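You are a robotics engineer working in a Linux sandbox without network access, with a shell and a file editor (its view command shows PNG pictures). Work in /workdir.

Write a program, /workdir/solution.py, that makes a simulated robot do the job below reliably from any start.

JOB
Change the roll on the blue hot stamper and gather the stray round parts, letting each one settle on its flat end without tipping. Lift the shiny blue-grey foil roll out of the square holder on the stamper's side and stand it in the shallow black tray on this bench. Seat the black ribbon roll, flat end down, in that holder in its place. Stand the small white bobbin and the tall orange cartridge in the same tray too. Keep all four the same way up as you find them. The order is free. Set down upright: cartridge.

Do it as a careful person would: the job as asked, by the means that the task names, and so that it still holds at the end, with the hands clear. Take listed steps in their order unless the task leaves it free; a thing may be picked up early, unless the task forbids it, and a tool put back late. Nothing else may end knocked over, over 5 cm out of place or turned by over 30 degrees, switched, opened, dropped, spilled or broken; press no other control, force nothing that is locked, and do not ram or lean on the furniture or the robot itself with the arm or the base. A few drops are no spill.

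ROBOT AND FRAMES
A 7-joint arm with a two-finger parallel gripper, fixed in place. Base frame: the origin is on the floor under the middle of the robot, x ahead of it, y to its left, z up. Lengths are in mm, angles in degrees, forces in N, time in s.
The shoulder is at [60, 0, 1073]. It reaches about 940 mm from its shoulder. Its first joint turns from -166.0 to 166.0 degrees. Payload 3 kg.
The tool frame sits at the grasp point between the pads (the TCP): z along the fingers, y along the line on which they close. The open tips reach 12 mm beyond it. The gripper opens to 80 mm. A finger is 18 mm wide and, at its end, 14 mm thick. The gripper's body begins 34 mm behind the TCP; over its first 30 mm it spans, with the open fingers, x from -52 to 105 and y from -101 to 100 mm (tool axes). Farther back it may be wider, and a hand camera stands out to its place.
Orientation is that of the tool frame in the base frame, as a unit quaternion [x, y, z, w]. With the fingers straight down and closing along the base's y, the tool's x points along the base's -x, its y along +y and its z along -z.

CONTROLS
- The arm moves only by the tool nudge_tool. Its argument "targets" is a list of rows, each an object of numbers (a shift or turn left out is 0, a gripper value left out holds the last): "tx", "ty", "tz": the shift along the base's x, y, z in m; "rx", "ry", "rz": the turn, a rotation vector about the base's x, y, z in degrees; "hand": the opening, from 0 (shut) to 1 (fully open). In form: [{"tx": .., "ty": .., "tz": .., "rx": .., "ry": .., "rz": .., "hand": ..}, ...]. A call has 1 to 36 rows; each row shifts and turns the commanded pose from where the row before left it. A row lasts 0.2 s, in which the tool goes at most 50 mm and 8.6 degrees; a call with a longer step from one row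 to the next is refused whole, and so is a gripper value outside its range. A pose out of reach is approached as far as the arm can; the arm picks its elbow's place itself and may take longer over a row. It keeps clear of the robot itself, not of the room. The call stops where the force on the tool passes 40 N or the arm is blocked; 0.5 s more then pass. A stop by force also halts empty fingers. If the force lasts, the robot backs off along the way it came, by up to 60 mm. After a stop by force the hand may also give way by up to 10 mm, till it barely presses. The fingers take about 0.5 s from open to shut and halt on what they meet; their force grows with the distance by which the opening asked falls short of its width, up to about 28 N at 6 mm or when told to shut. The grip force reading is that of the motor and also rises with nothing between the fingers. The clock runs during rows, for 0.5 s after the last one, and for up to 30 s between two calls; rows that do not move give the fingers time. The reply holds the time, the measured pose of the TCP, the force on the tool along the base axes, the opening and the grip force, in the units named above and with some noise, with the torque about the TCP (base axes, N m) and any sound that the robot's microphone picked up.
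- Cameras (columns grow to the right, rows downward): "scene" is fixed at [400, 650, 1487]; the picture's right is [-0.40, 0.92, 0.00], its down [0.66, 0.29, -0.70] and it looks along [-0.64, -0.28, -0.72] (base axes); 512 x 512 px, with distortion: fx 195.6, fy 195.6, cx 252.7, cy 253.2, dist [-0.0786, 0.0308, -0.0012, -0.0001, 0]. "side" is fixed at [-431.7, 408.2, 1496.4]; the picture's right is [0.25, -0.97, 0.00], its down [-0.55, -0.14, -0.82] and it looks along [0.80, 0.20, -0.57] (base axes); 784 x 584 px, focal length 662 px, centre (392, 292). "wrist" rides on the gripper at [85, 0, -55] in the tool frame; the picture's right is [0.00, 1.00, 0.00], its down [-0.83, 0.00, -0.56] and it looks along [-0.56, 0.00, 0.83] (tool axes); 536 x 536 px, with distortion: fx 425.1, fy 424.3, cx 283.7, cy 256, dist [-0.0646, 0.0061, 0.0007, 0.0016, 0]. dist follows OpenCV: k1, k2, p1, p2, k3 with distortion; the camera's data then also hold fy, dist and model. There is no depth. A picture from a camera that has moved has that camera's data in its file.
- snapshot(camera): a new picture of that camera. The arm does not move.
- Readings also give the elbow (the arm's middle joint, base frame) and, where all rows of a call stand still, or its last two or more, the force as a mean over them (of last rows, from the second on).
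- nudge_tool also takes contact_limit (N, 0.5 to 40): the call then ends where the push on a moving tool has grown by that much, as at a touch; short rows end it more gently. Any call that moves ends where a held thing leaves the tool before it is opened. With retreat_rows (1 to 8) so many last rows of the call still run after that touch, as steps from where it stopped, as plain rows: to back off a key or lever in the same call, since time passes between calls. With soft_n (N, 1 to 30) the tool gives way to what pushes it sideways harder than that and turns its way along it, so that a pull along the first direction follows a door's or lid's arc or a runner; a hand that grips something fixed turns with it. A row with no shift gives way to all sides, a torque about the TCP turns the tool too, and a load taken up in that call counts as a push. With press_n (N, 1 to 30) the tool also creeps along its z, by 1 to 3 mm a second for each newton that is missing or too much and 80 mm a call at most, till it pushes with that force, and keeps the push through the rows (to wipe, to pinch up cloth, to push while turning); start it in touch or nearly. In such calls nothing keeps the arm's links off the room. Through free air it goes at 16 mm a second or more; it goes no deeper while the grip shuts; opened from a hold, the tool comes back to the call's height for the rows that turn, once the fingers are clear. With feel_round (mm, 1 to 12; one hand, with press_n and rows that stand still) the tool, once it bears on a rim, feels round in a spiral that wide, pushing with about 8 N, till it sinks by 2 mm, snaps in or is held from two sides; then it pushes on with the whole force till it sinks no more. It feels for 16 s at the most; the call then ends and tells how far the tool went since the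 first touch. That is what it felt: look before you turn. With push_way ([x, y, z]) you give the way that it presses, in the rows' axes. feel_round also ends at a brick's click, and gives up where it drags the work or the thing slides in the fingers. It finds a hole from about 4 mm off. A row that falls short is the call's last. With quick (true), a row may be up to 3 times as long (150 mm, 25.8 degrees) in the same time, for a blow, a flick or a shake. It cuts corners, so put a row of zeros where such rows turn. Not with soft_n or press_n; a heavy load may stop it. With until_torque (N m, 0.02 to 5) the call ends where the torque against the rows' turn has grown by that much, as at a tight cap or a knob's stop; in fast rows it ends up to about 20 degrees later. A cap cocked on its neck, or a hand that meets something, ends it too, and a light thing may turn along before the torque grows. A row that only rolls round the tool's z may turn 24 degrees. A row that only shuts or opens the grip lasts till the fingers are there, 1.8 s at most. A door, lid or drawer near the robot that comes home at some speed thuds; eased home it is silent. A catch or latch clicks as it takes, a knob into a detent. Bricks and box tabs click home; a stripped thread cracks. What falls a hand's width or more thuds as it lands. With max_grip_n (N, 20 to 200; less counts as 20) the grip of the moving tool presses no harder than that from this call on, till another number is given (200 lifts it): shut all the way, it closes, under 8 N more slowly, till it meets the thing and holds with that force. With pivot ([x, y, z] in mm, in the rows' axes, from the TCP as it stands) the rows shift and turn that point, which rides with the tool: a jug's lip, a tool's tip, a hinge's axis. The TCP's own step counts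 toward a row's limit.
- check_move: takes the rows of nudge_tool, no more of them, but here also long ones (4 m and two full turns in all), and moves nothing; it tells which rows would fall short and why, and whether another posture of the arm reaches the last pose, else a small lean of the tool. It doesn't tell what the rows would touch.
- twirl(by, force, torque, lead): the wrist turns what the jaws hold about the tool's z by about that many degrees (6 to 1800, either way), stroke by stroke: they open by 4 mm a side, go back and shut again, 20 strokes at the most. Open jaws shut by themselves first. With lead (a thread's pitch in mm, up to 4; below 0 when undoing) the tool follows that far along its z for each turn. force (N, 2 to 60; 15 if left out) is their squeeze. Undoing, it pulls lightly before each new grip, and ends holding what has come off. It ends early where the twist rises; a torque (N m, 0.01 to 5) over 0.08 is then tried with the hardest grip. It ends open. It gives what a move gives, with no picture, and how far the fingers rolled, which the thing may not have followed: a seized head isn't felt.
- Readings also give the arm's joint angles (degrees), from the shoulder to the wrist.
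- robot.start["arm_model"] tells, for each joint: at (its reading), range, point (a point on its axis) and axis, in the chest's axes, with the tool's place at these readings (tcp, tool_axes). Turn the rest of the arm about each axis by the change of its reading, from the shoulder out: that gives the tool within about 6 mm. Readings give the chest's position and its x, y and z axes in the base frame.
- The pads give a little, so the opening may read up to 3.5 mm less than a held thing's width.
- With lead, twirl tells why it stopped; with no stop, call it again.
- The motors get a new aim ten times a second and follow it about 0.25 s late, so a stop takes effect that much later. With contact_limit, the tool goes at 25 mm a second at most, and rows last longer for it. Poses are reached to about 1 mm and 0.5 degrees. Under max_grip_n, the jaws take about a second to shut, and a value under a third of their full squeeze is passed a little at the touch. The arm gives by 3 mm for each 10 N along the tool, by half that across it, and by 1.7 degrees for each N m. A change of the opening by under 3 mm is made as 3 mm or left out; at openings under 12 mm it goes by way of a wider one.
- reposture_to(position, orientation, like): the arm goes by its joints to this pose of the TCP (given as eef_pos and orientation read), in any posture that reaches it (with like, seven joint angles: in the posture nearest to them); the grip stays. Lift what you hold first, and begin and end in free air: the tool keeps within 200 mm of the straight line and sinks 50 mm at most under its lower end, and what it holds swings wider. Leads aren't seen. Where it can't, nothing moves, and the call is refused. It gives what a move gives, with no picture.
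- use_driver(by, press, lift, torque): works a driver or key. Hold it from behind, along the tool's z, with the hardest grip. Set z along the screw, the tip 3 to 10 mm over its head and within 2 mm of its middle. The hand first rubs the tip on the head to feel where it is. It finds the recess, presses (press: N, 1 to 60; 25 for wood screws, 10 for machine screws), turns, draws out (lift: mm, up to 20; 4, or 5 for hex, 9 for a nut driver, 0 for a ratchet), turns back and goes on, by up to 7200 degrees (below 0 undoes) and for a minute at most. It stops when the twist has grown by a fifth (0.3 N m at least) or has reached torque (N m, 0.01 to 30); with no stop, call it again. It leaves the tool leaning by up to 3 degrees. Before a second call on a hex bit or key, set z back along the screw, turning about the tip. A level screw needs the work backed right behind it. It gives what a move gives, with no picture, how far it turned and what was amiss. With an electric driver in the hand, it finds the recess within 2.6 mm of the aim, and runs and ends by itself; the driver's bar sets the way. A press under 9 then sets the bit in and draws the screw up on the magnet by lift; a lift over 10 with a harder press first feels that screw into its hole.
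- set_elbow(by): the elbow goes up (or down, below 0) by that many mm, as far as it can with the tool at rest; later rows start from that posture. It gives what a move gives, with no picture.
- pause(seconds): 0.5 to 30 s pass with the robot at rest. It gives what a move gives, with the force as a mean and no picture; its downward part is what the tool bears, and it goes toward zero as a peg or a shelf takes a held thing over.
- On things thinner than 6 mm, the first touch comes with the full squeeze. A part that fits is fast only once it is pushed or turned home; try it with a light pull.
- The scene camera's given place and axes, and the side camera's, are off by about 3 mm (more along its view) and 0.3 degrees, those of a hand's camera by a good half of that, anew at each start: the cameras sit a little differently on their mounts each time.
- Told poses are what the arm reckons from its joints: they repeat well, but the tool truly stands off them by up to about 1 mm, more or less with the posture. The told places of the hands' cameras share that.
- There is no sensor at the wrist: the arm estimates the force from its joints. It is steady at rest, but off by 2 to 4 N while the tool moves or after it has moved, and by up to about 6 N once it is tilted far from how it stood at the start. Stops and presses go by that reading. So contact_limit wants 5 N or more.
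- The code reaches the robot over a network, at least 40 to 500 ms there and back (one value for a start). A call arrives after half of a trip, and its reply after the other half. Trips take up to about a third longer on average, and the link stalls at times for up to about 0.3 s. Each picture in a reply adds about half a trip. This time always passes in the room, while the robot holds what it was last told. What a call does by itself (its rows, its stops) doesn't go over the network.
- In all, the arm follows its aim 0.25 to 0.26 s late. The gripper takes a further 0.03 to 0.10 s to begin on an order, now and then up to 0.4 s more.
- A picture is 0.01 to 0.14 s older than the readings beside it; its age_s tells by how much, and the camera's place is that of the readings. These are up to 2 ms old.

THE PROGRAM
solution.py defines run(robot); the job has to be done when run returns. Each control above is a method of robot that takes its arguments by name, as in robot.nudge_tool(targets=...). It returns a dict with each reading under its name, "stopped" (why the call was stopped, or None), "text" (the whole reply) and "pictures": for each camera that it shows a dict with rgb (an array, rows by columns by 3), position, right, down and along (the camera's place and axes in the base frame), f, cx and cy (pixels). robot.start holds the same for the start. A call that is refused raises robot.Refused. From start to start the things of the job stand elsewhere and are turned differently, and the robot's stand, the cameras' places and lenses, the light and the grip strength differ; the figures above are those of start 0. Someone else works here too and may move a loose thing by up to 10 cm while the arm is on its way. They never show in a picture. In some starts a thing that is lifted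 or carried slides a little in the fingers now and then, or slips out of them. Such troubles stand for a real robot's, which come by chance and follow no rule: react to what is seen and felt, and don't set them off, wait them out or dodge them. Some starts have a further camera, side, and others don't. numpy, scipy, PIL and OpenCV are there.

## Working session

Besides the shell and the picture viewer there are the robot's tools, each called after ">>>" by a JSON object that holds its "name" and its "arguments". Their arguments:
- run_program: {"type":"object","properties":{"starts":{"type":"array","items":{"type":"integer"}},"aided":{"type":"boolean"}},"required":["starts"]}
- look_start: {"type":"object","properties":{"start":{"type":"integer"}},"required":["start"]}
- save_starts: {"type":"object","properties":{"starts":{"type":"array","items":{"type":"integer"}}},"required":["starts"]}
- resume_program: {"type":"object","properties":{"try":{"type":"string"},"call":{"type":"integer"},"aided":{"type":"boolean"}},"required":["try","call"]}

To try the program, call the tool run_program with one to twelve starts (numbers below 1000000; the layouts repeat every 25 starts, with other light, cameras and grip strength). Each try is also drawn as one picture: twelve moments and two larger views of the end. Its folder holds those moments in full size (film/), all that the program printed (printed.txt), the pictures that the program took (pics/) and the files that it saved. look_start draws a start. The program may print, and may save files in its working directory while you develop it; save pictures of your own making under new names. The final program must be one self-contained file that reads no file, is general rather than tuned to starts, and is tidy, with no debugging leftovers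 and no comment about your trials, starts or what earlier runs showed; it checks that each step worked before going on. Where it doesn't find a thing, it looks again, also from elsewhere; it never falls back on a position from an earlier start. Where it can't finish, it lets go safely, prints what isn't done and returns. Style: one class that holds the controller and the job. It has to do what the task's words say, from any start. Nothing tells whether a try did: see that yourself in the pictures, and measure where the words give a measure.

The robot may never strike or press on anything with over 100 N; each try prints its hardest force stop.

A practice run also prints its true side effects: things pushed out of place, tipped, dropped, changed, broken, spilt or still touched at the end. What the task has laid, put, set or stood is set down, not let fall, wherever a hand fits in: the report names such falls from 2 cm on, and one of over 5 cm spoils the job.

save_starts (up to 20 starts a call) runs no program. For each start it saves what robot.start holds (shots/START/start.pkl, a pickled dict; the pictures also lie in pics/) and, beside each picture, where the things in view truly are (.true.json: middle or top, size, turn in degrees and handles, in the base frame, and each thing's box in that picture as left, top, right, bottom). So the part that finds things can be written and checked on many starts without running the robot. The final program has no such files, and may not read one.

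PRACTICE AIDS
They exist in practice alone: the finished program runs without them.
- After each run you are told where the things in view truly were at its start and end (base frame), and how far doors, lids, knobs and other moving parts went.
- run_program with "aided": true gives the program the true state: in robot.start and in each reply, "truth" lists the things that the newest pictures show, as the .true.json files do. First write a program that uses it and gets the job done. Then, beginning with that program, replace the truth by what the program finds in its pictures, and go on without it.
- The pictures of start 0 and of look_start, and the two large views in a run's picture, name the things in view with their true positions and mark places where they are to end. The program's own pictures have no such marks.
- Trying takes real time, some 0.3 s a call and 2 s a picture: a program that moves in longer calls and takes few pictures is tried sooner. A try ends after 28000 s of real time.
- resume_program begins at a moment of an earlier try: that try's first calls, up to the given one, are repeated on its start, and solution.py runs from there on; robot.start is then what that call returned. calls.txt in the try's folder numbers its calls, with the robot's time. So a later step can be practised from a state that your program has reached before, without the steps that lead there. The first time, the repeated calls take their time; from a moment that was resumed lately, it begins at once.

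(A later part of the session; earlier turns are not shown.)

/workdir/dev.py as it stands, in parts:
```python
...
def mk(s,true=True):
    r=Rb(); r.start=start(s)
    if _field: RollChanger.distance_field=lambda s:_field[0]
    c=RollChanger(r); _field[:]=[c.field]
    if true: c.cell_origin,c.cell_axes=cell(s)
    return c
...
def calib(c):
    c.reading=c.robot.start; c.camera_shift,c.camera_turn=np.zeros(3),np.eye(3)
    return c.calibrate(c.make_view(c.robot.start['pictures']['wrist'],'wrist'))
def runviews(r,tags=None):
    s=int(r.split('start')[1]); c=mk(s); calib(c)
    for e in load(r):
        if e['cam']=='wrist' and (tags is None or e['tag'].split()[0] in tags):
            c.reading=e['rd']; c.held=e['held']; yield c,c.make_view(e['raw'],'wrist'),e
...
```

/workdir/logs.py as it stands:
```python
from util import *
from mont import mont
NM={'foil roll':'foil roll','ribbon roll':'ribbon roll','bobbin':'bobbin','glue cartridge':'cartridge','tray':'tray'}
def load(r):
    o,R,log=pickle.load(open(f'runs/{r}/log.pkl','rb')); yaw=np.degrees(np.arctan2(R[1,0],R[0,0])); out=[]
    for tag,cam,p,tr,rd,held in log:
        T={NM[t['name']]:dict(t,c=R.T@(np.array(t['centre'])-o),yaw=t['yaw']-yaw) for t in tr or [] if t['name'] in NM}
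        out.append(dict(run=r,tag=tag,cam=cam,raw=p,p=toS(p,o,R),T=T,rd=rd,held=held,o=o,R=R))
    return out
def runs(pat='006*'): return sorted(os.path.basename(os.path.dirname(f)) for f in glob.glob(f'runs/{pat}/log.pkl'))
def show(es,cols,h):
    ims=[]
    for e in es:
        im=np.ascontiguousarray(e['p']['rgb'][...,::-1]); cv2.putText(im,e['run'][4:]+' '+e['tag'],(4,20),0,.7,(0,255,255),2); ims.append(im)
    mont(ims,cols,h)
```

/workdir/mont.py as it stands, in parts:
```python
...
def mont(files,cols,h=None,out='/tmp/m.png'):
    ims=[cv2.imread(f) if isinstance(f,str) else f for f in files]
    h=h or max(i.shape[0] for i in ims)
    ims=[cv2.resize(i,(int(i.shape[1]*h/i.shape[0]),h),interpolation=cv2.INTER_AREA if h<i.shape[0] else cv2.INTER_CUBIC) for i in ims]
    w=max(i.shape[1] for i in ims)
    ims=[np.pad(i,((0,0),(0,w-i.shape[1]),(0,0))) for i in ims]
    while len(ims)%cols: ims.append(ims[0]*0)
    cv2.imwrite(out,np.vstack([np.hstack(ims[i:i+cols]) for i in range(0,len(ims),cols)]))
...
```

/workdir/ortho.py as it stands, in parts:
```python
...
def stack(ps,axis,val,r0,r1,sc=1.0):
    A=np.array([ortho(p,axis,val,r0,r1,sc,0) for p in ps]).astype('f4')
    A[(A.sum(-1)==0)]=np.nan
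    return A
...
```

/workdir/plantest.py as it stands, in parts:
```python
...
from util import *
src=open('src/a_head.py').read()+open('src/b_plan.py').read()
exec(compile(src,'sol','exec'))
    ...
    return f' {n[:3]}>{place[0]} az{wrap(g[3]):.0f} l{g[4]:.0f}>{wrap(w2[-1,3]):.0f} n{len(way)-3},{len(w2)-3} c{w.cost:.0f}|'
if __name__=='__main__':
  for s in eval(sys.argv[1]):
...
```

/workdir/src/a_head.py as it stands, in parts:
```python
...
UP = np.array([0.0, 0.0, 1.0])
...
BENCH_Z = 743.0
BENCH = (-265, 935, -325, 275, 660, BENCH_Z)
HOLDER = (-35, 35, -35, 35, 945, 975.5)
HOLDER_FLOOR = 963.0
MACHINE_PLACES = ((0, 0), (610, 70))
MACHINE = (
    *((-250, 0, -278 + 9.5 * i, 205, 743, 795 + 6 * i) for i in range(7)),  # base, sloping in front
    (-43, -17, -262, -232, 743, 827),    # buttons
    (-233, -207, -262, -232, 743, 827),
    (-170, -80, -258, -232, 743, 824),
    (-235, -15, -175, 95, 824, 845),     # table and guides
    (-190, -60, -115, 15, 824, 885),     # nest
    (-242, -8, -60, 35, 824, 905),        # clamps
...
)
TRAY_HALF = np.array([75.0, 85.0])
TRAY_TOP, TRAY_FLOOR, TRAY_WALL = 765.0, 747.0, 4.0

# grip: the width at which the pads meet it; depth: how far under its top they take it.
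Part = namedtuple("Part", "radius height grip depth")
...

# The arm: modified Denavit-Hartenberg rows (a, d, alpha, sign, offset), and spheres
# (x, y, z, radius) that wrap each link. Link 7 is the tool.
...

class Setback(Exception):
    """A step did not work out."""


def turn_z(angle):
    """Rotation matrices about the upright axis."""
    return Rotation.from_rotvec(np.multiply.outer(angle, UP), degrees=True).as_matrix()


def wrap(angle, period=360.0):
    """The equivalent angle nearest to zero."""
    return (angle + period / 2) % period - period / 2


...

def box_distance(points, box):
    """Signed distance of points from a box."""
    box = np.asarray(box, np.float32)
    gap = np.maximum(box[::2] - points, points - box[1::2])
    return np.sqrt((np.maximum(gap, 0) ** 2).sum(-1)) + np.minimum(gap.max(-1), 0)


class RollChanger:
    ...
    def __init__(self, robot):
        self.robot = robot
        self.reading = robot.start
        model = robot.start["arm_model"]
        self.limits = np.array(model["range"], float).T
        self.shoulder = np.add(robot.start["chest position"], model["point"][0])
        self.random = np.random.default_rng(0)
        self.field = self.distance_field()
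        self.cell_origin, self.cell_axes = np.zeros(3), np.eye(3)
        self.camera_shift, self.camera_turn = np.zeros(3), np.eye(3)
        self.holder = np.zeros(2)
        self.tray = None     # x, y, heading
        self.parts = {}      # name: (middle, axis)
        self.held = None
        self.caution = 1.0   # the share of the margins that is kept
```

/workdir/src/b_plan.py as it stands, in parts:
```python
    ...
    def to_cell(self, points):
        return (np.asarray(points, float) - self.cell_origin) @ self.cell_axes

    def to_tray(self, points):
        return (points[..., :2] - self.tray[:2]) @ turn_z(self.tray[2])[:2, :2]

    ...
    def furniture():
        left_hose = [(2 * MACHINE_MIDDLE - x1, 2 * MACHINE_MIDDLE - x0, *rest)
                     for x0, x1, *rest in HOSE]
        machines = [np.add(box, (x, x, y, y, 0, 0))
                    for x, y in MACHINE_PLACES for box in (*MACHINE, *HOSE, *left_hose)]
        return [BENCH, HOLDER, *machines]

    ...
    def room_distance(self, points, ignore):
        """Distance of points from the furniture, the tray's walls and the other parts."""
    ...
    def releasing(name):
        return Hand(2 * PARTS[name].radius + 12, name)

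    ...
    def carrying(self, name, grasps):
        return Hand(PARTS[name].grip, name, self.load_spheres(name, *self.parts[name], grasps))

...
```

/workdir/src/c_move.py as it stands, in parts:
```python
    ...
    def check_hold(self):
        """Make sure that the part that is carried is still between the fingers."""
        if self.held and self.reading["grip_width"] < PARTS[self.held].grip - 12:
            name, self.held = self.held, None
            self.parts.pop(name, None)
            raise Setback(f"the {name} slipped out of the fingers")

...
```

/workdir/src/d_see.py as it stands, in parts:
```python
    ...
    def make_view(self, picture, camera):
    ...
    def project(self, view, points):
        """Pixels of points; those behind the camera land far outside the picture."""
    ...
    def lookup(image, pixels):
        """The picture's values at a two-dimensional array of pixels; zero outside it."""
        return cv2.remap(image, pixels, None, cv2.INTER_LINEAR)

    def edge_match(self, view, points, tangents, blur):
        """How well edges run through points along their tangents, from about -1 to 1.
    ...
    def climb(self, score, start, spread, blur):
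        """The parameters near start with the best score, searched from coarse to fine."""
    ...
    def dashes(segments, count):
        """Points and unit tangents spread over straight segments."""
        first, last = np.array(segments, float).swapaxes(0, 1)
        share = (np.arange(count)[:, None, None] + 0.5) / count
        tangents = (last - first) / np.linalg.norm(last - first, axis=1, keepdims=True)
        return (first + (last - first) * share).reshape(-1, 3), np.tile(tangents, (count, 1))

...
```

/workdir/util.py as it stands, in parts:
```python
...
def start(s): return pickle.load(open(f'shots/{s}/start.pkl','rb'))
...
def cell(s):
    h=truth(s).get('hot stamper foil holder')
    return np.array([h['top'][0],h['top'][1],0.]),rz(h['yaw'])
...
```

```bash
cd /workdir; python3 - <<'E'
a=open('src/a_head.py').read()
a=a.replace('''    *((-250, 0, -278 + 9.5 * i, 205, 743, 795 + 6 * i) for i in range(7)),  # base, sloping in front
''','''    *((-251, 1, -274 + 9.5 * i, 205, 743, 790 + 7 * i) for i in range(7)),  # base, sloping in front
''')
a=a.replace('''    (-235, -15, -175, 95, 824, 845),     # table and guides
''','''    (-236, -14, -186, 95, 824, 845),     # table
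    (-233, -17, -172, 0, 824, 863),      # guides
''')
a=a.replace('''TRAY_HALF =''','''# Edges of a machine that show well: the button panel, the table and the base.
MACHINE_EDGES = (
    ((-240, -267, 786), (-10, -267, 786)), ((-240, -214, 829), (-10, -214, 829)),
    ((-230, -185, 842.5), (-20, -185, 842.5)), ((-245, -272, 770), (-5, -272, 770)),
    *(((x, -265, 787.5), (x, -216, 827.5)) for x in (-243, -7.5)),
    *(((x, -205, 830), (x, 0, 830)) for x in (-250.3, 0.3)),
    *(((x, -260, 767), (x, 100, 767)) for x in (-250.3, 0.3)),
)
BENCH_EDGES = [((x, -324, BENCH_Z), (x + 290, -324, BENCH_Z)) for x in (-250, 40, 330, 620)]
TRAY_HALF =''')
open('src/a_head.py','w').write(a)
E
cat > src/e_cell.py <<'E'

    # ------------------------------------------------------------------ finding the cell

    def in_picture(self, view, points):
        pixels = self.project(view, points)
        return ((pixels > 2) & (pixels < np.array(view.edges[0].shape[1::-1]) - 3)).all(-1)

    def cell_guesses(self, views):
        """Places and headings of the cell that suit the green bench and blue bases in view."""
        self.cell_origin, self.cell_axes = np.zeros(3), np.eye(3)
        step, reach, half = 10.0, 200, 85
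        floor = np.stack(np.meshgrid(*[np.arange(-reach, reach + 1) * step] * 2, [0.0]), -1)[:, :, 0]
        greens = blues = 0
        for view in views:
            bench = floor + BENCH_Z * UP
            green, blue = (self.lookup(view.colours[colour], self.project(view, bench))
                           for colour in ("green", "blue"))
            greens = greens + green - 0.3 * (self.in_picture(view, bench) - green - blue)
            blues = blues + self.lookup(view.colours["blue"], self.project(view, bench + 55 * UP))
        middle = np.array([np.mean(BENCH[:2]), np.mean(BENCH[2:4]), 0])
        patch = floor[reach - half:reach + half + 1, reach - half:reach + half + 1]
        guesses = []
        for heading in np.arange(0, 360, 4.0):
            points = patch @ turn_z(heading) + middle
            to_bench = box_distance(points + (BENCH_Z - 40) * UP, BENCH)
            on_base = sum(box_distance(points + (-x, -y, 760), MACHINE[0]) < 0 for x, y in MACHINE_PLACES)
            green = (to_bench < 0) * (2.0 - 2 * on_base) - (to_bench < 200)
            scores = sum(cv2.matchTemplate(seen.astype(np.float32), expected.astype(np.float32), cv2.TM_CCORR)
                         for seen, expected in ((greens, green), (blues, 0.5 * on_base)))
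            row, column = np.unravel_index(scores.argmax(), scores.shape)
            origin = floor[row + half, column + half] - turn_z(heading) @ middle
            if ((self.shoulder - origin) @ turn_z(heading))[1] < BENCH[2]:
                guesses.append((scores.max(), origin, heading))
        return sorted(guesses, key=lambda guess: -guess[0])

    def fit_cell(self, views, spread):
        """Move the cell frame onto the edges in these views; tell how well they then agree."""
        segments = [np.add(edge, (x, y, 0)) for x, y in MACHINE_PLACES for edge in MACHINE_EDGES]
        points, tangents = self.dashes(segments + BENCH_EDGES, 8)
        shown = [self.in_picture(view, points[None])[0] & ~self.behind_fingers(view, points)
                 for view in views]
        lengthwise = np.concatenate([abs(tangents[mask, 0]) > 0.5 for mask in shown])
        if min(lengthwise.sum(), (~lengthwise).sum()) < 8:
            return 0.0
        pivot = np.concatenate([points[mask] for mask in shown]).mean(0)

        def agreement(trials, blur):
            turns = turn_z(-trials[:, 2])
            offsets = pivot + np.c_[trials[:, :2], np.zeros(len(trials))][:, None]
            match = np.hstack([self.edge_match(view, (points[mask] - pivot) @ turns + offsets,
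                                               tangents[mask] @ turns, blur)
                               for view, mask in zip(views, shown) if mask.any()])
            return np.stack([match[:, lengthwise].mean(1), match[:, ~lengthwise].mean(1)])

        best = self.climb(lambda *args: agreement(*args).sum(0), np.zeros(3),
                          (spread, spread, spread / 6), spread / 8)
        turn = turn_z(best[2])
        self.cell_origin = self.cell_origin + self.cell_axes @ (pivot - turn @ pivot + (*best[:2], 0))
        self.cell_axes = self.cell_axes @ turn
        return agreement(best[None], 1.0).min()
E
cat >> src/d_see.py <<'E'

    @staticmethod
    def behind_boxes(eye, points, boxes):
        """Which points one of the boxes hides from the eye."""
        boxes = np.array(boxes, float)
        rays = (points - eye + 1e-6)[:, None]
        low, high = (boxes[:, ::2] - eye) / rays, (boxes[:, 1::2] - eye) / rays
        enter, leave = np.minimum(low, high).max(-1), np.maximum(low, high).min(-1)
        return ((enter < np.minimum(leave, 0.99)) & (leave > 0)).any(1)

    def behind_fingers(self, view, points):
        tool = self.cell_axes.T @ Rotation.from_quat(view.reading["orientation"]).as_matrix()
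        place, half = self.to_cell(view.reading["eef_pos"]), view.reading["grip_width"] / 2
        boxes = [(-10, 10, *sorted((side * (half + inner), side * (half + 26))), low, high)
                 for inner, low, high in ((-0.5, -7, 10.5), (7, -15, -7), (12, -35, -15))
                 for side in (1, -1)]
        return self.behind_boxes((self.to_cell(view.eye) - place) @ tool, (points - place) @ tool, boxes)
E
cat > celltest.py <<'E'
from dev import *
def err(c,s):
    o,R=cell(s); P=np.array([[0,0,0],[400,-200,0.]]); d=c.to_cell(P@R.T+o)-P
    return np.r_[d[:,:2].ravel(),np.degrees(np.arctan2(*(R.T@c.cell_axes)[1::-1,0]))]
for s in eval(sys.argv[1]):
    c=mk(s,False); t=time.time(); ok=calib(c); V=[c.make_view(c.robot.start['pictures'][k],k) for k in ('wrist','scene')]
    G=c.cell_guesses(V); _,o,h=G[0]; c.cell_origin,c.cell_axes=o,turn_z(h); e0=err(c,s)
    rival=[g[0] for g in G if abs(wrap(g[2]-h))>20][:1]
    q=c.fit_cell(V[:1],25)
    print(s,ok,int(G[0][0]),[int(r) for r in rival],e0.round(0),'%.2f'%q,err(c,s),'%.1fs'%(time.time()-t))
E
OMP_NUM_THREADS=1 python3 celltest.py "range(25)"
```

```text
0 True 7536 [4973] [-3.  6. -6. -1.  1.] 0.23 [-0.8  1.1 -1.4 -0.   0.2] 1.3s
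1 True 7235 [4500] [ -8.   6. -12.  -1.   1.] 0.14 [-2.6 -0.3 -1.1  2.8 -0.4] 1.2s
2 True 8786 [6864] [ -8.   6. -12.  -1.   1.] 0.20 [-1.6  0.8 -1.7  0.6  0. ] 1.3s
3 True 9971 [7206] [ -4.  17. -11.   3.   2.] 0.27 [-0.4 -0.5 -1.2 -2.2  0.2] 1.2s
4 True 7666 [5306] [ 6.  7. -1. -7.  2.] 0.10 [-0.6 -1.3 -0.9 -1.7  0.1] 1.3s
5 True 8426 [6961] [ -5. -17.   1.  -3.  -2.] 0.29 [ 0.5  1.3 -0.   0.2  0.2] 1.3s
6 True 9901 [6863] [ 0.  6. -3. -1.  1.] 0.26 [1.2 2.2 0.3 0.3 0.3] 1.3s
7 True 5141 [3597] [ 4.  8.  8. 15. -1.] 0.05 [-0.7  1.1  0.   2.5 -0.2] 1.2s
8 True 7037 [5091] [ -2. -12.   2.  -5.  -1.] 0.14 [ 2.7 -2.3  1.  -5.8  0.5] 1.2s
9 True 8788 [6364] [ 14. -16.  21.  -2.  -2.] 0.01 [ 1.4  1.2  1.6  1.5 -0. ] 1.3s
10 True 7825 [5674] [-3.  6. -7. -1.  1.] 0.25 [-1.5  0.8 -1.6  0.7  0. ] 1.3s
11 True 6442 [4345] [-5.  5. -5.  5.  0.] 0.11 [ 2.6 -1.1  2.  -2.3  0.2] 1.4s
12 True 6284 [4692] [-3.  6. -7. -1.  1.] 0.17 [-1.3 -3.8 -0.3 -1.9 -0.3] 1.3s
13 True 5813 [4506] [-9. -6. -6.  1. -1.] 0.02 [ 1.4  0.   1.  -0.8  0.1] 1.2s
14 True 9542 [6896] [-4.  6. -7. -1.  1.] 0.21 [-2.5 -3.4 -1.9 -2.4 -0.1] 1.2s
15 True 8140 [6351] [ -5. -17.   1.  -3.  -2.] 0.11 [-1.3 -0.9 -1.3 -0.8 -0. ] 1.1s
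16 True 9368 [6087] [-5.  5. -5.  5.  0.] 0.15 [-1.6  0.7 -0.6  2.8 -0.3] 1.2s
17 True 6971 [5243] [-3.  6. -6. -1.  1.] 0.26 [-1.8 -1.4 -0.6  1.1 -0.4] 1.2s
18 True 7603 [4891] [ 4. 13.  0.  6.  1.] 0.20 [ 0.6 -1.3  1.3  0.2 -0.2] 1.3s
19 True 9167 [6008] [ -5. -17.   1.  -3.  -2.] 0.30 [-1.3 -1.4 -0.9 -0.6 -0.1] 1.4s
20 True 7900 [5165] [-16.  -7.  -9.   7.  -2.] 0.17 [ 0.9  1.1  0.1 -0.4  0.2] 1.3s
21 True 10222 [7211] [ -5. -17.   1.  -3.  -2.] 0.32 [-0.7 -5.6  1.  -2.3 -0.5] 1.2s
22 True 7215 [4642] [ -9.  14. -12.   7.   1.] 0.02 [-2.5  1.2 -2.6  1.1  0. ] 1.4s
23 True 8609 [6522] [-15. -27.  -8. -13.  -2.] 0.08 [-0.7 -5.6  0.6 -2.9 -0.4] 1.4s
24 True 9174 [6841] [  5. -17.  11.  -2.  -2.] 0.23 [ 1.3 -0.2  0.6 -1.5  0.2] 1.4s
```

```bash
cd /workdir; python3 - <<'E'
a=open('src/a_head.py').read()
i=a.index('# grip: the width'); j=a.index('# The arm: modified')
a=a[:i]+'''# depth: how far under its top the pads take it. drums: the cylinders (radius, from, to) that
# make it up, along its axis from the middle. core: the radii of the card core in a roll's ends.
Part = namedtuple("Part", "radius height depth colour drums core")
PARTS = {
    "foil roll": Part(28.0, 40.0, 8.5, None, ((27.7, -20, 20),), (11.5, 14)),
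    "ribbon roll": Part(27.0, 40.0, 8.5, "black", ((26.7, -20, 20),), (11.5, 14)),
    "bobbin": Part(19.5, 32.0, 6.0, "white", ((19.3, -16, -13), (8, -13, 13), (19.3, 13, 16)), ()),
    "cartridge": Part(18.5, 106.0, 19.0, "orange", ((15.5, -53, 48), (18.4, 48, 53)), ()),
}

'''+a[j:]
open('src/a_head.py','w').write(a)
for f in ('src/b_plan.py','src/c_move.py'):
    b=open(f).read(); b=b.replace('PARTS[name].grip','2 * PARTS[name].radius').replace('PARTS[self.held].grip','2 * PARTS[self.held].radius'); open(f,'w').write(b)
E
cat > src/f_parts.py <<'E'

    # ------------------------------------------------------------------ finding the parts

    @staticmethod
    def behind_drums(eye, points, drums):
        """Which points the cylinders round the z axis hide from the eye."""
        ray = eye - points + 1e-6
        flat = ray[..., 0] ** 2 + ray[..., 1] ** 2
        nearest = -(ray[..., 0] * points[..., 0] + ray[..., 1] * points[..., 1]) / flat
        miss = points[..., 0] ** 2 + points[..., 1] ** 2 - nearest ** 2 * flat
        hidden = np.zeros(flat.shape, bool)
        for radius, low, high in drums:
            chord = np.sqrt(np.maximum((radius - 0.3) ** 2 - miss, 0) / flat)
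            ends = [(level - points[..., 2]) / ray[..., 2] for level in (low + 0.3, high - 0.3)]
            enter = np.maximum(np.maximum(nearest - chord, np.minimum(*ends)), 0)
            hidden |= enter < np.minimum(nearest + chord, np.maximum(*ends))
        return hidden

    @staticmethod
    def part_frames(axes):
        """Rotation matrices whose rows are two directions across each axis, and the axis."""
        side = np.cross(axes, (0.6, 0.48, 0.64))
        side /= np.linalg.norm(side, axis=-1, keepdims=True)
        return np.stack([side, np.cross(axes, side), axes], -2)

    @staticmethod
    def circles(rings, count):
        """Points and unit tangents on circles (radius, level) round the z axis."""
        angles = np.arange(count) * 2 * np.pi / count
        spokes = np.stack([np.cos(angles), np.sin(angles), 0 * angles], -1)
        points = np.reshape([radius * spokes + level * UP for radius, level in rings], (-1, 3))
        return points, np.tile(np.cross(UP, spokes), (len(rings), 1))

    def outline(self, view, name, middles, axes, count):
        """Points on a part's edges for a batch of poses, their tangents, and which face the eye."""
        part, frames = PARTS[name], self.part_frames(axes)
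        eye = np.einsum("nij,nj->ni", frames, self.to_cell(view.eye) - middles)[:, None]
        rings = [(radius, level) for radius, *levels in part.drums for level in levels]
        rings += [(radius, end * part.height / 2) for radius in part.core for end in (-1, 1)]
        rims, rim_tangents = self.circles(rings, count)
        flanks = np.array([(radius, level, side) for radius, low, high in part.drums for side in (-1, 1)
                           for level in np.arange(low + 4, high, 100 / count)])
        graze = np.arccos(np.minimum(flanks[:, 0] / np.hypot(eye[..., 0], eye[..., 1]), 1))
        angles = np.arctan2(eye[..., 1], eye[..., 0]) + flanks[:, 2] * graze
        sides = np.stack([flanks[:, 0] * np.cos(angles), flanks[:, 0] * np.sin(angles),
                          flanks[:, 1] + 0 * angles], -1)
        points = np.concatenate([np.broadcast_to(rims, (len(middles), *rims.shape)), sides], 1)
        tangents = np.vstack([rim_tangents, np.tile(UP, (len(flanks), 1))])
        weights = 1.0 * ~self.behind_drums(eye, points, part.drums)
        weights[:, len(rims):] *= np.hypot(eye[..., 0], eye[..., 1]) / np.linalg.norm(eye, axis=-1)
        return middles[:, None] + points @ frames, tangents @ frames, weights

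    def colour_spots(self, view, name, middles, axes):
        """For each colour of a part, the points that show it and which of them face the eye."""
        part, frames = PARTS[name], self.part_frames(axes)
        if part.colour:
            rings = [(0.8 * radius, (low + high + end * 0.7 * (high - low)) / 2)
                     for radius, low, high in part.drums for end in (-1, 1)]
            points = middles[:, None] + self.circles(rings, 6)[0] @ frames
            yield part.colour, points, np.ones(points.shape[:2])
        if part.core:
            sight = self.to_cell(view.eye) - middles
            rise = (sight * axes).sum(-1, keepdims=True)
            ends = middles + np.sign(rise) * part.height / 2 * axes
            points = ends[:, None] + self.circles([(np.mean(part.core), 0)], 12)[0] @ frames
            facing = abs(rise) - part.height / 2 > 0.25 * np.linalg.norm(sight, axis=-1, keepdims=True)
            yield "tan", points, np.ones(points.shape[:2]) * facing
E
cat > geom.py <<'E'
from dev import *
name=sys.argv[1]; tags=('pre','at','lift','away','hover')
D=[]
for r in runs():
    for c,v,e in runviews(r,tags):
        if name in e['tag'] and name in e['T'] and e['T'][name]['tilt']<=1:
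            cc=mk(0); cc.cell_origin,cc.cell_axes=c.cell_origin,c.cell_axes
            D.append((cc,v._replace(colours=None,edges=v.edges[:3]+[v.edges[2]]),e['T'][name]['c'],e['tag']))
D=D[::2] if len(D)>30 else D
def sc(c,v,M,b):
    P,T,W=c.outline(v,name,M,np.tile(UP,(len(M),1)),24); W=W*(c.in_picture(v,P[:1])&~c.behind_fingers(v,P[0]))
    return (c.edge_match(v,P,T,b)*W).sum(1)/(W.sum(1)+1)
def setg(g):
    p=PARTS[name]
    if p.core: PARTS[name]=p._replace(drums=((g[0],-g[1],g[1]),),core=(g[2],g[3]),height=2*g[1])
    elif name=='bobbin': PARTS[name]=p._replace(drums=((g[0],-g[1],-g[2]),(g[3],-g[2],g[2]),(g[0],g[2],g[1])))
    else: PARTS[name]=p._replace(drums=((g[3],-g[1],g[2]),(g[0],g[2],g[1])))
g=np.array(eval(sys.argv[2]),float); setg(g); X=np.array([d[2] for d in D])
for it in range(3):
    for k in list(range(4))*2:
        best=[]
        for dv in np.arange(-2,2.01,.2)*(1 if it==0 else .4):
            h=g.copy(); h[k]+=dv; setg(h); best.append((np.mean([sc(c,v,x[None],1.0 if it==0 else .5)[0] for (c,v,_,_),x in zip(D,X)]),dv))
        g[k]+=max(best)[1]
    setg(g)
    X=np.array([c.climb(lambda tr,b:sc(c,v,tr,b),m,(2.5,2.5,1.5),1) for c,v,m,_ in D]); E_=X-[d[2] for d in D]
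    print(name,g.round(2).tolist(),'err',E_.mean(0),E_.std(0),np.abs(E_).max(0),'q',np.sort([sc(c,v,x[None],.6)[0] for (c,v,_,_),x in zip(D,X)]).round(2)[[0,1,2,len(D)//2]].tolist())
E
export OMP_NUM_THREADS=1; (python3 geom.py "foil roll" "[27.7,20,11.5,14]"; python3 geom.py bobbin "[19.3,16,13,8]") & (python3 geom.py "ribbon roll" "[26.7,20,11.5,14]"; python3 geom.py cartridge "[18.4,53,48,15.5]"); wait
```

```text
foil roll [27.3, 21.6, 11.9, 12.0] err [ 0.1  0.3 -0.8] [1.  0.7 1.2] [2.1 2.  2.9] q [0.32, 0.4, 0.41, 0.66]
foil roll [27.54, 21.6, 11.66, 11.68] err [-0.   0.3 -0.7] [1.1 0.7 1. ] [2.4 1.5 2.3] q [0.35, 0.4, 0.42, 0.8]
foil roll [27.54, 21.6, 11.66, 11.68] err [-0.1  0.3 -0.7] [1.1 0.7 1. ] [2.3 1.5 2.2] q [0.34, 0.4, 0.42, 0.8]
ribbon roll [26.5, 20.4, 12.7, 12.8] err [0.  0.4 0.4] [1.  1.2 1. ] [2.4 2.3 2.4] q [0.41, 0.46, 0.48, 0.57]
ribbon roll [26.58, 20.4, 12.7, 12.72] err [-0.   0.4  0.6] [1.  1.2 0.9] [2.4 2.3 2.9] q [0.41, 0.46, 0.48, 0.58]
ribbon roll [26.66, 20.4, 12.7, 12.72] err [-0.   0.5  0.4] [1.  1.2 0.8] [2.4 2.3 2.1] q [0.41, 0.46, 0.48, 0.58]
bobbin [19.9, 15.6, 13.4, 8.6] err [ 0.6 -0.   0.2] [1.  0.7 0.9] [2.2 1.5 1.6] q [0.15, 0.58, 0.62, 0.79]
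bobbin [19.9, 15.68, 13.08, 8.92] err [ 0.6 -0.   0. ] [1.  0.7 0.9] [2.2 1.8 1.5] q [0.15, 0.63, 0.64, 0.78]
bobbin [19.9, 15.68, 12.92, 9.0] err [ 0.6 -0.  -0.1] [0.9 0.7 0.9] [2.2 1.7 1.6] q [0.15, 0.64, 0.64, 0.8]
cartridge [18.8, 53.4, 48.4, 15.5] err [ 0.4 -0.  -0.7] [1.2 0.6 0.8] [2.6 1.5 2. ] q [0.47, 0.5, 0.53, 0.73]
cartridge [18.8, 53.4, 48.24, 15.66] err [ 0.4  0.1 -0.8] [1.1 0.5 0.8] [2.2 0.9 1.9] q [0.49, 0.52, 0.56, 0.76]
cartridge [18.8, 53.32, 48.24, 15.74] err [ 0.3  0.1 -0.7] [1.  0.5 0.8] [2.1 0.9 2. ] q [0.48, 0.53, 0.57, 0.76]
```

```bash
cd /workdir; cat > ov.py <<'E'
from dev import *
def overlay(c,v,e,name,m,ax=UP,k=3,half=90,im=None):
    P,T,W=c.outline(v,name,np.array([m]),np.array([ax]),32); px=c.project(v,P)[0][W[0]>.3]
    big=cv2.resize((255*(e['raw']['rgb'][...,::-1]/255.)**.7).astype('u1'),None,fx=k,fy=k,interpolation=cv2.INTER_CUBIC)
    for p in px: cv2.circle(big,tuple(int(x) for x in (p+.5)*k),1,(0,0,255),-1)
    u,w=np.clip(c.project(v,np.array([[m]]))[0,0],half,536-half).astype(int)
    return big[(w-half)*k:(w+half)*k,(u-half)*k:(u+half)*k]
if __name__=='__main__':
    ims=[]
    for r,tag in (('006_start7','pre ribbon roll'),('006_start2','pre ribbon roll'),('006_start4','pre foil roll'),('006_start2','pre foil roll')):
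        for c,v,e in runviews(r,('pre',)):
            if e['tag']==tag:
                n=tag[4:]; PARTS[n]=PARTS[n]._replace(core=(10.5,13))
                def sc(M,b):
                    P,T,W=c.outline(v,n,M,np.tile(UP,(len(M),1)),24); return (c.edge_match(v,P,T,b)*W).sum(1)/W.sum(1)
                m=c.climb(sc,e['T'][n]['c'],(3,3,0),1); print(m-e['T'][n]['c'],e['T'][n]['size']); ims.append(overlay(c,v,e,n,m)); break
    mont(ims,4,450)
E
python3 ov.py
```

```text
[ 1.5 -1.6  0. ] [54.0, 54.0, 40.0]
[0.4 0.4 0. ] [54.0, 54.0, 40.0]
[-0.  -0.3  0. ] [56.0, 56.0, 40.0]
[-1.4 -0.   0. ] [56.0, 56.0, 40.0]
```

View /tmp/m.png

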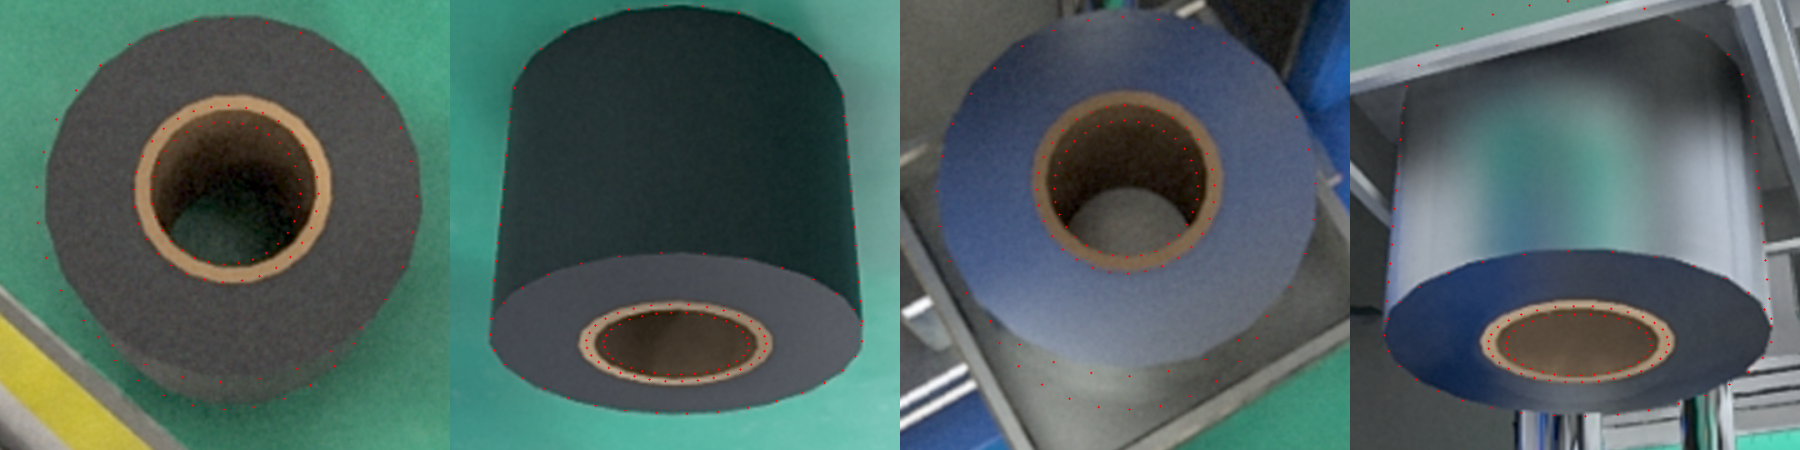

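```bash
cd /workdir; python3 - <<'E'
a=open('src/a_head.py').read()
a=a.replace("((27.7, -20, 20),), (11.5, 14))","((27.7, -20.2, 20.2),), (11.7, 13.9))").replace("((26.7, -20, 20),), (11.5, 14))","((26.7, -20.2, 20.2),), (11.7, 13.9))")
a=a.replace("((19.3, -16, -13), (8, -13, 13), (19.3, 13, 16))","((19.7, -16, -13), (9, -13, 13), (19.7, 13, 16))").replace("((15.5, -53, 48), (18.4, 48, 53))","((15.7, -53, 48.2), (18.7, 48.2, 53))")
a=a.replace('''HOLDER_FLOOR = 963.0
''','''HOLDER_FLOOR, HOLDER_WALL = 963.0, 4.0
''')
a=a.replace('''        self.held = None
''','''        self.unsure = {"tray", *PARTS}   # what has to be seen before the job goes on
        self.held = None
        self.hold = None     # middle and axis of the held part in the tool frame
''')
a=a.replace('''class Setback''','''# A part as found in a picture: how much of it is in sight and how well that agrees with it.
Sighting = namedtuple("Sighting", "middle axis share edges colour")


class Setback''').replace('''6.0


# A part as''','''6.0

# A part as''')
a=a.replace('''def box_distance(''','''def walls(half_x, half_y, thickness, low, high):
    """The four walls of an open box round the z axis."""
    return [(-half_x, half_x, y, y + thickness, low, high) for y in (-half_y, half_y - thickness)] + [
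        (x, x + thickness, -half_y, half_y, low, high) for x in (-half_x, half_x - thickness)]


def box_distance(''')
open('src/a_head.py','w').write(a)
E
cat >> src/d_see.py <<'E'

    def in_sight(self, view, points, ignore=None):
        """Which points are in the picture and not behind the furniture, the fingers or a thing."""
        eye = self.to_cell(view.eye)
        solids = [box for box in self.furniture() if box is not HOLDER]
        screens = [*np.add(solids, (3, -3) * 3), (*HOLDER[:5], HOLDER_FLOOR - 3),
                   *walls(HOLDER[1], HOLDER[3], HOLDER_WALL, *HOLDER[4:])]
        hidden = self.behind_boxes(eye, points, screens) | self.behind_fingers(view, points)
        if self.tray is not None and ignore != "tray":
            hidden |= self.behind_boxes(np.r_[self.to_tray(eye), eye[2]],
                                        np.c_[self.to_tray(points), points[:, 2]],
                                        walls(*TRAY_HALF, TRAY_WALL, BENCH_Z, TRAY_TOP))
        for name, (middle, axis) in self.parts.items():
            if name != ignore and name not in self.unsure:
                frame = self.part_frames(axis)
                hidden |= self.behind_drums(frame @ (eye - middle), (points - middle) @ frame.T,
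                                            PARTS[name].drums)
        return self.in_picture(view, points[None])[0] & ~hidden
E
sed -i 's/shown = \[self.in_picture(view, points\[None\])\[0\] & ~self.behind_fingers(view, points)/shown = [self.in_sight(view, points)/' src/e_cell.py
cat >> src/f_parts.py <<'E'

    def part_match(self, view, name, middles, axes, blur, rough=False):
        """For poses of a part: the share of it in sight, and how well its edges and colours agree.

        Unless rough, the poses lie close together and the first tells what is in sight.
        """
        def in_sight(points):
            return 1.0 if rough else self.in_sight(view, points[0], name)

        points, tangents, facing = self.outline(view, name, middles, axes, 10 if rough else 24)
        weights = facing * in_sight(points)
        edges = (self.edge_match(view, points, tangents, blur) * weights).sum(1) / (weights.sum(1) + 1)
        colours = []
        for colour, points, spots in self.colour_spots(view, name, middles, axes):
            spots = spots * in_sight(points)
            found = self.lookup(view.colours[colour], self.project(view, points))
            colours.append(((found * spots).sum(1) + 0.7) / (spots.sum(1) + 1))
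        return weights.sum(1) / facing.sum(1), edges, np.mean(colours, 0)

    def fit_part(self, view, name, middle, axis, spread, rise=0.0, tilt=0.0):
        """The pose of a part near a guess that suits the picture best."""
        across = self.part_frames(axis)[:2]
        ranges = np.array([spread, spread, rise, tilt, tilt])
        free = np.eye(5)[ranges > 0]

        def poses(trials):
            trials = trials @ free
            axes = axis + np.radians(trials[:, 3:]) @ across
            return middle + trials[:, :3], axes / np.linalg.norm(axes, axis=1, keepdims=True)

        def score(trials, blur):
            _, edges, colour = self.part_match(view, name, *poses(trials), blur)
            return edges + 0.5 * colour - 0.02 * ((trials / (free @ ranges)) ** 2).sum(1)

        best = poses(self.climb(score, np.zeros(len(free)), free @ ranges, spread / 3)[None])
        return Sighting(*(value[0] for value in (*best, *self.part_match(view, name, *best, 0.8))))

    def floor_under(self, points):
        """Height of the bench or the tray's floor at these points."""
        inside = self.tray is not None and (np.abs(self.to_tray(points)) < TRAY_HALF).all(-1)
        return np.where(inside, TRAY_FLOOR, BENCH_Z) + 0 * points[..., 0]

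    def resting_poses(self, view, name, lying):
        """Poses on the bench in which the part could stand or lie, where no bare bench is seen."""
        part, step = PARTS[name], 8 if lying else 5
        middles = np.array(np.meshgrid(np.arange(*BENCH[:2], step), np.arange(*BENCH[2:4], step), 0.0))
        middles = middles.reshape(3, -1).T
        middles[:, 2] = self.floor_under(middles) + (part.radius if lying else part.height / 2)
        shown = middles + (0 if lying else part.height / 2) * UP
        pixels = self.project(view, shown[None])
        keep = self.in_picture(view, shown[None])[0] & (self.room_distance(middles, name) > 8)
        if part.colour and not part.core:
            keep &= self.lookup(view.colours[part.colour], pixels)[0] > 0.1
        elif not lying:
            keep &= self.lookup(view.colours["green"], pixels)[0] < 0.9
        middles = middles[keep][self.in_sight(view, shown[keep], name)]
        angles = np.arange(0, 360 if name == "cartridge" else 180, 15.0)
        axes = turn_z(angles)[..., 0] if lying else UP[None]
        return np.repeat(middles, len(axes), 0), np.tile(axes, (len(middles), 1))

    def scan_part(self, view, name, lying=False):
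        """The best match for a part anywhere in the picture, or None."""
        middles, axes = self.resting_poses(view, name, lying)
        if not len(middles):
            return None
        scores = []
        for i in range(0, len(middles), 4000):
            _, edges, colour = self.part_match(view, name, middles[i:i + 4000], axes[i:i + 4000], 3, True)
            scores.extend(edges + colour)
        scores, sightings = np.array(scores), []
        while len(sightings) < 4 and scores.max() > 0.5:
            i = scores.argmax()
            scores[(np.linalg.norm(middles - middles[i], axis=1) < 15) & (axes @ axes[i] > 0.8)] = 0
            sightings.append(self.fit_part(view, name, middles[i], axes[i], 6, 3 * lying, 12 * lying))
        return max(sightings, key=lambda seen: seen.edges + seen.colour, default=None)

    # ------------------------------------------------------------------ finding the tray

    @staticmethod
    def tray_ring(inset, level):
        corners = np.array([(1, 1), (-1, 1), (-1, -1), (1, -1), (1, 1)]) * (TRAY_HALF - inset)
        corners = np.c_[corners, np.full(5, level)]
        return list(zip(corners, corners[1:]))

    @staticmethod
    def on_tray(trays, points):
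        """Points of the tray's frame in the cell frame, for a batch of trays."""
        return points @ turn_z(-trays[:, 2]) + (trays * (1, 1, 0))[:, None]

    def tray_darkness(self, view, trays):
        """How much blacker the picture is just inside these trays than just outside them."""
        inside, outside = (
            self.lookup(view.colours["black"], self.project(view, self.on_tray(trays, points))).mean(1)
            for points, _ in (self.dashes(self.tray_ring(inset, 755), 5) for inset in (7, -15)))
        return inside - 0.7 * outside

    def fit_tray(self, view, tray, spread):
        """The tray near a guess, the shares of its two pairs of walls in sight, and their match."""
        eye = self.to_cell(view.eye)
        local_eye = np.r_[(eye[:2] - tray[:2]) @ turn_z(tray[2])[:2, :2], eye[2]]
        segments = [(rim if (rim[0] + rim[1])[:2] @ (local_eye - rim[0])[:2] < 0 else foot)
                    for rim, foot in zip(self.tray_ring(0, TRAY_TOP), self.tray_ring(0, BENCH_Z))]
        points, tangents = self.dashes(segments, 16)
        shown = self.in_sight(view, self.on_tray(tray[None], points)[0], "tray")
        shares = [2 * (shown & (abs(tangents[:, i]) > 0.5)).mean() for i in (0, 1)]
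        if not shown.any():
            return tray, shares, 0.0

        def match(trials, blur):
            return self.edge_match(view, self.on_tray(trials, points[shown]),
                                   tangents[shown] @ turn_z(-trials[:, 2]), blur).mean(1)

        def score(trials, blur):
            inner = self.on_tray(trials, points[shown] * (0.96, 0.96, 1))
            outer = self.on_tray(trials, points[shown] * (1.04, 1.04, 1))
            contrast = np.subtract(*(self.lookup(view.colours["black"], self.project(view, ring)).mean(1)
                                     for ring in (inner, outer)))
            return match(trials, blur) + contrast - 0.02 * (((trials - tray) / spread) ** 2).sum(1)

        best = self.climb(score, tray, (spread, spread, spread / 1.5), spread / 3)
        return best, shares, (score(best[None], 1.2)[0]) / 2

    def scan_tray(self, view):
        """The best match for the tray anywhere in the picture, or None."""
        grid = np.array(np.meshgrid(np.arange(*BENCH[:2], 12), np.arange(*BENCH[2:4], 12), 755.0))
        grid = grid.reshape(3, -1).T
        to_base = np.min([box_distance(grid - (x, y, 0), MACHINE[0]) for x, y in MACHINE_PLACES], 0)
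        grid = grid[(to_base > 55) & (self.lookup(view.colours["green"], self.project(view, grid[None]))[0] < 0.9)]
        trays = np.array([(x, y, heading) for x, y, _ in grid for heading in range(0, 180, 10)], float)
        scores = np.concatenate([self.tray_darkness(view, batch) for batch in np.array_split(trays, 10)])
        best = trays[scores.argmax()]
        if scores.max() < 0.2:
            return None
        fits = [self.fit_tray(view, self.fit_tray(view, best + (0, 0, turn), 14)[0], 4) for turn in (0, 90)]
        return max(fits, key=lambda fit: fit[2])
E
cat > parttest.py <<'E'
from dev import *
rows=[]
for r in runs(sys.argv[1]):
    B={}; tray=None
    for c,v,e in runviews(r):
        for n,t in e['T'].items():
            if n=='tray': c.tray=np.r_[t['c'][:2],t['yaw']]
            else: c.parts[n]=(t['c'],UP); c.unsure.discard(n)
        for n,t in e['T'].items():
            if n==c.held or t.get('tilt',0)>5: continue
            t0=time.time()
            if n=='tray':
                f=c.fit_tray(v,c.tray+c.random.uniform(-3,3,3)*(1,1,.5),5); d=f[0]-c.tray; rows.append(('track',r,e['tag'],n,np.hypot(*d[:2]),min(f[1]),f[2],max(f[1]),time.time()-t0)); t0=time.time()
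                f=c.fit_tray(v,c.tray+np.r_[turn_z(c.random.uniform(0,360))[:2,0]*c.random.uniform(25,100),0],5); rows.append(('wrong',r,e['tag'],n,0,min(f[1]),f[2],max(f[1]),time.time()-t0)); t0=time.time()
                f=c.scan_tray(v)
                if f: d=f[0]-c.tray; rows.append(('scan',r,e['tag'],n,np.hypot(*d[:2])+abs(wrap(d[2],180)),min(f[1]),f[2],max(f[1]),time.time()-t0))
            else:
                f=c.fit_part(v,n,t['c']+c.random.uniform(-3,3,3)*(1,1,0),UP,6); rows.append(('track',r,e['tag'],n,np.linalg.norm((f.middle-t['c'])[:2]),*f[2:],time.time()-t0)); t0=time.time()
                f=c.fit_part(v,n,t['c']+turn_z(c.random.uniform(0,360))[:,0]*c.random.uniform(25,100),UP,6); rows.append(('wrong',r,e['tag'],n,0,*f[2:],time.time()-t0))
        for n in c.parts:
            if n==c.held: continue
            t0=time.time(); f=c.scan_part(v,n)
            if f: rows.append(('scan',r,e['tag'],n,np.linalg.norm((f.middle-c.parts[n][0])[:2]),*f[2:],time.time()-t0))
pickle.dump(rows,open(sys.argv[2],'wb'))
E
export OMP_NUM_THREADS=1; time (python3 parttest.py '006_start[1-3]' /tmp/a.pkl & python3 parttest.py '006_start[4-7]' /tmp/b.pkl; wait)
cat > plot.py <<'E'
import pickle,numpy as np,cv2,sys
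rows=sum([pickle.load(open(f,'rb')) for f in sys.argv[1:]],[])
ims=[]
for kind in ('track','scan'):
  row=[]
  for n in ('foil roll','ribbon roll','bobbin','cartridge','tray'):
    im=np.full((300,340,3),255,'u1'); cv2.putText(im,kind+' '+n,(5,12),0,.45,0)
    for g in np.arange(0,1.01,.2): cv2.line(im,(20+int(g*280),20),(20+int(g*280),280),(220,)*3); cv2.line(im,(20,280-int(g*250)),(320,280-int(g*250)),(220,)*3)
    for k,r,tag,m,err,share,ed,col,t in rows:
        if m==n and (k==kind or (kind=='track' and k=='wrong')) and (share>.4 or (n=='tray' and col>.15)):
            c=(0,0,255) if k=='wrong' or err>8 else (0,160,255) if err>3 else (0,160,0)
            cv2.circle(im,(20+int(ed*280),280-int((col if n!='tray' else share)*250)),3,c,-1 if share>.7 else 1)
    row.append(im)
  ims.append(np.hstack(row))
cv2.imwrite('/tmp/m.png',np.vstack(ims))
for k in ('track','scan'): print(k,{n:round(np.mean([x[-1] for x in rows if x[0]==k and x[3]==n]),2) for n in ('foil roll','ribbon roll','bobbin','cartridge','tray')})
E
python3 plot.py /tmp/a.pkl /tmp/b.pkl
```

```text
track {'foil roll': np.float64(0.1), 'ribbon roll': np.float64(0.11), 'bobbin': np.float64(0.11), 'cartridge': np.float64(0.11), 'tray': np.float64(0.02)}
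scan {'foil roll': np.float64(0.33), 'ribbon roll': np.float64(0.43), 'bobbin': np.float64(0.38), 'cartridge': np.float64(0.34), 'tray': np.float64(0.2)}sol:966: RuntimeWarning: invalid value encountered in divide

real	2m36.319s
user	4m36.006s
sys	0m0.900s
```

View /tmp/m.png

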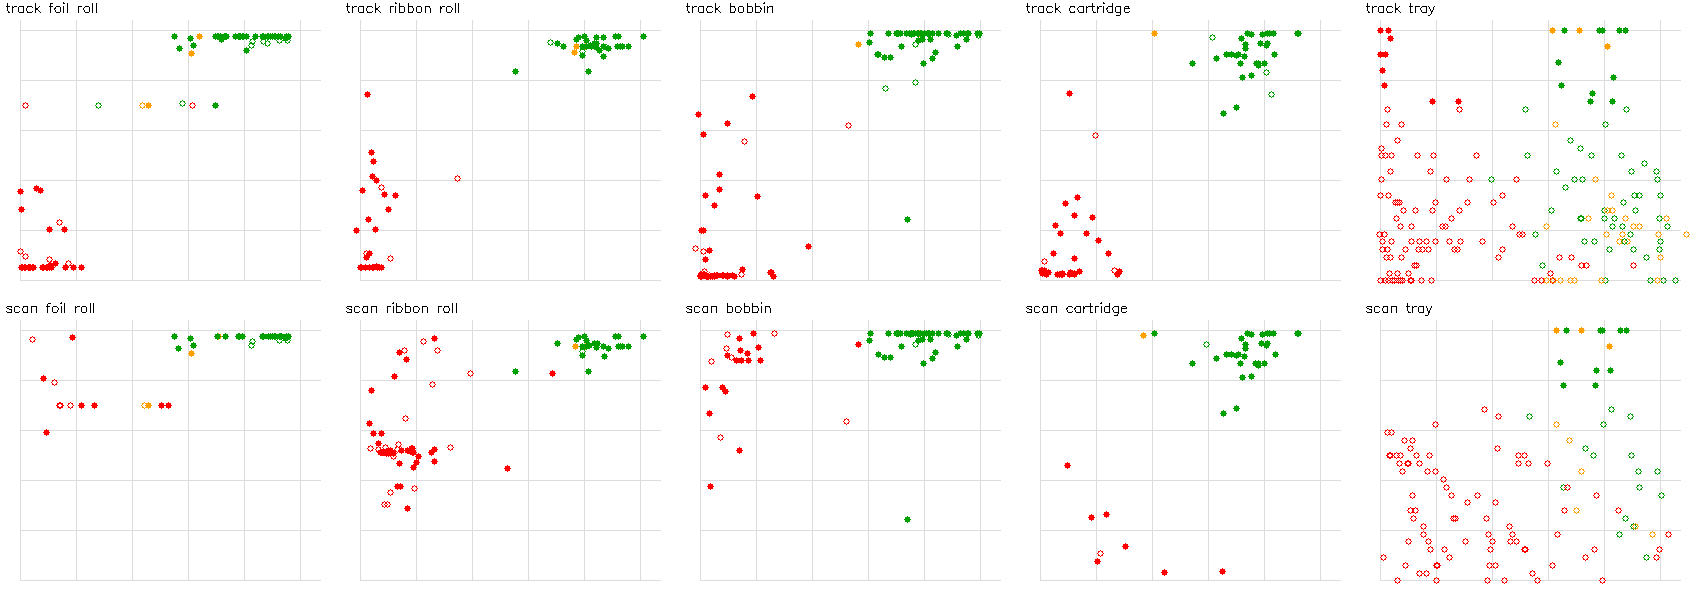

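```bash
cd /workdir; python3 - <<'E'
import pickle,numpy as np
rows=sum([pickle.load(open(f,'rb')) for f in ('/tmp/a.pkl','/tmp/b.pkl')],[])
for k,r,tag,m,err,share,ed,col,t in rows:
    if m=='tray':
        if (k!='wrong' and share>.45 and err>3 and ed>.45) or (k=='track' and col>.3 and ed<.5): print(k,r[4:],tag,m,'err%.1f sh%.2f/%.2f ed%.2f'%(err,share,col,ed))
        continue
    bad=k=='wrong' or err>3
    if share>.4 and ((bad and ed>.42 and col>.5) or (k=='track' and (ed<.55 or col<.7))): print(k,r[4:],tag,'|',m,'err%.1f sh%.2f ed%.2f col%.2f'%(err,share,ed,col))
E
```

```text
scan start1 holder tray err4.2 sh0.56/0.81 ed0.68
track start1 at cartridge | cartridge err2.2 sh0.93 ed0.70 col0.69
track start1 end | foil roll err3.6 sh1.00 ed0.61 col0.91
track start1 end tray err4.1 sh0.94/0.97 ed0.81
scan start1 end tray err4.3 sh0.94/0.97 ed0.82
track start1 end | ribbon roll err3.7 sh0.70 ed0.77 col0.91
track start1 end | bobbin err3.0 sh1.00 ed0.78 col0.99
scan start1 end | foil roll err3.6 sh1.00 ed0.61 col0.91
scan start1 end | bobbin err3.1 sh1.00 ed0.78 col0.99
wrong start2 at foil roll | foil roll err0.0 sh0.43 ed0.62 col0.70
scan start2 at bobbin | foil roll err153.3 sh0.83 ed0.53 col0.70
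scan start2 down bobbin | foil roll err326.4 sh0.74 ed0.51 col0.70
scan start2 down bobbin | ribbon roll err338.1 sh0.81 ed0.69 col0.83
track start2 at cartridge | cartridge err1.2 sh0.75 ed0.65 col0.67
scan start3 holder tray err12.0 sh0.50/0.66 ed0.51
track start3 pre foil roll | foil roll err5.1 sh0.96 ed0.64 col0.98
track start3 at foil roll | foil roll err1.2 sh0.69 ed0.28 col0.70
scan start3 hover foil roll tray err70.7 sh0.47/0.53 ed0.53
track start3 away foil roll | foil roll err4.3 sh1.00 ed0.71 col0.98
scan start3 away foil roll tray err26.3 sh0.50/0.72 ed0.50
scan start3 away foil roll | foil roll err4.3 sh1.00 ed0.71 col0.98
track start3 pre ribbon roll | foil roll err3.6 sh0.65 ed0.44 col0.70
track start3 pre ribbon roll | ribbon roll err4.5 sh1.00 ed0.81 col0.94
track start3 pre ribbon roll | bobbin err9.4 sh0.67 ed0.53 col0.62
track start3 pre ribbon roll | cartridge err3.2 sh1.00 ed0.41 col0.99
scan start3 pre ribbon roll | foil roll err6.6 sh0.66 ed0.44 col0.70
scan start3 pre ribbon roll | ribbon roll err4.5 sh1.00 ed0.81 col0.94
scan start3 pre ribbon roll | bobbin err10.7 sh0.67 ed0.52 col0.64
track start3 setback | foil roll err6.3 sh1.00 ed0.46 col0.70
track start3 setback | ribbon roll err3.0 sh1.00 ed0.77 col0.94
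track start3 setback | bobbin err7.9 sh1.00 ed0.57 col0.95
scan start3 setback | foil roll err6.6 sh1.00 ed0.46 col0.70
scan start3 setback | ribbon roll err3.0 sh1.00 ed0.77 col0.94
scan start3 setback | bobbin err8.1 sh1.00 ed0.57 col0.95
track start3 end tray err4.8 sh0.62/0.66 ed0.63
scan start3 end tray err5.0 sh0.62/0.66 ed0.63
scan start4 pre foil roll tray err11.6 sh0.47/0.84 ed0.60
scan start4 lift cartridge tray err196.0 sh0.47/0.50 ed0.49
track start6 overview tray err4.1 sh1.00/1.00 ed0.61
scan start6 overview tray err4.5 sh1.00/1.00 ed0.63
track start6 holder tray err0.8 sh0.41/0.66 ed0.40
track start6 at bobbin | bobbin err0.3 sh0.78 ed0.74 col0.25
track start6 at cartridge | cartridge err0.7 sh1.00 ed0.54 col0.87
track start7 end tray err4.1 sh1.00/1.00 ed0.71
scan start7 end tray err4.3 sh1.00/1.00 ed0.72
```

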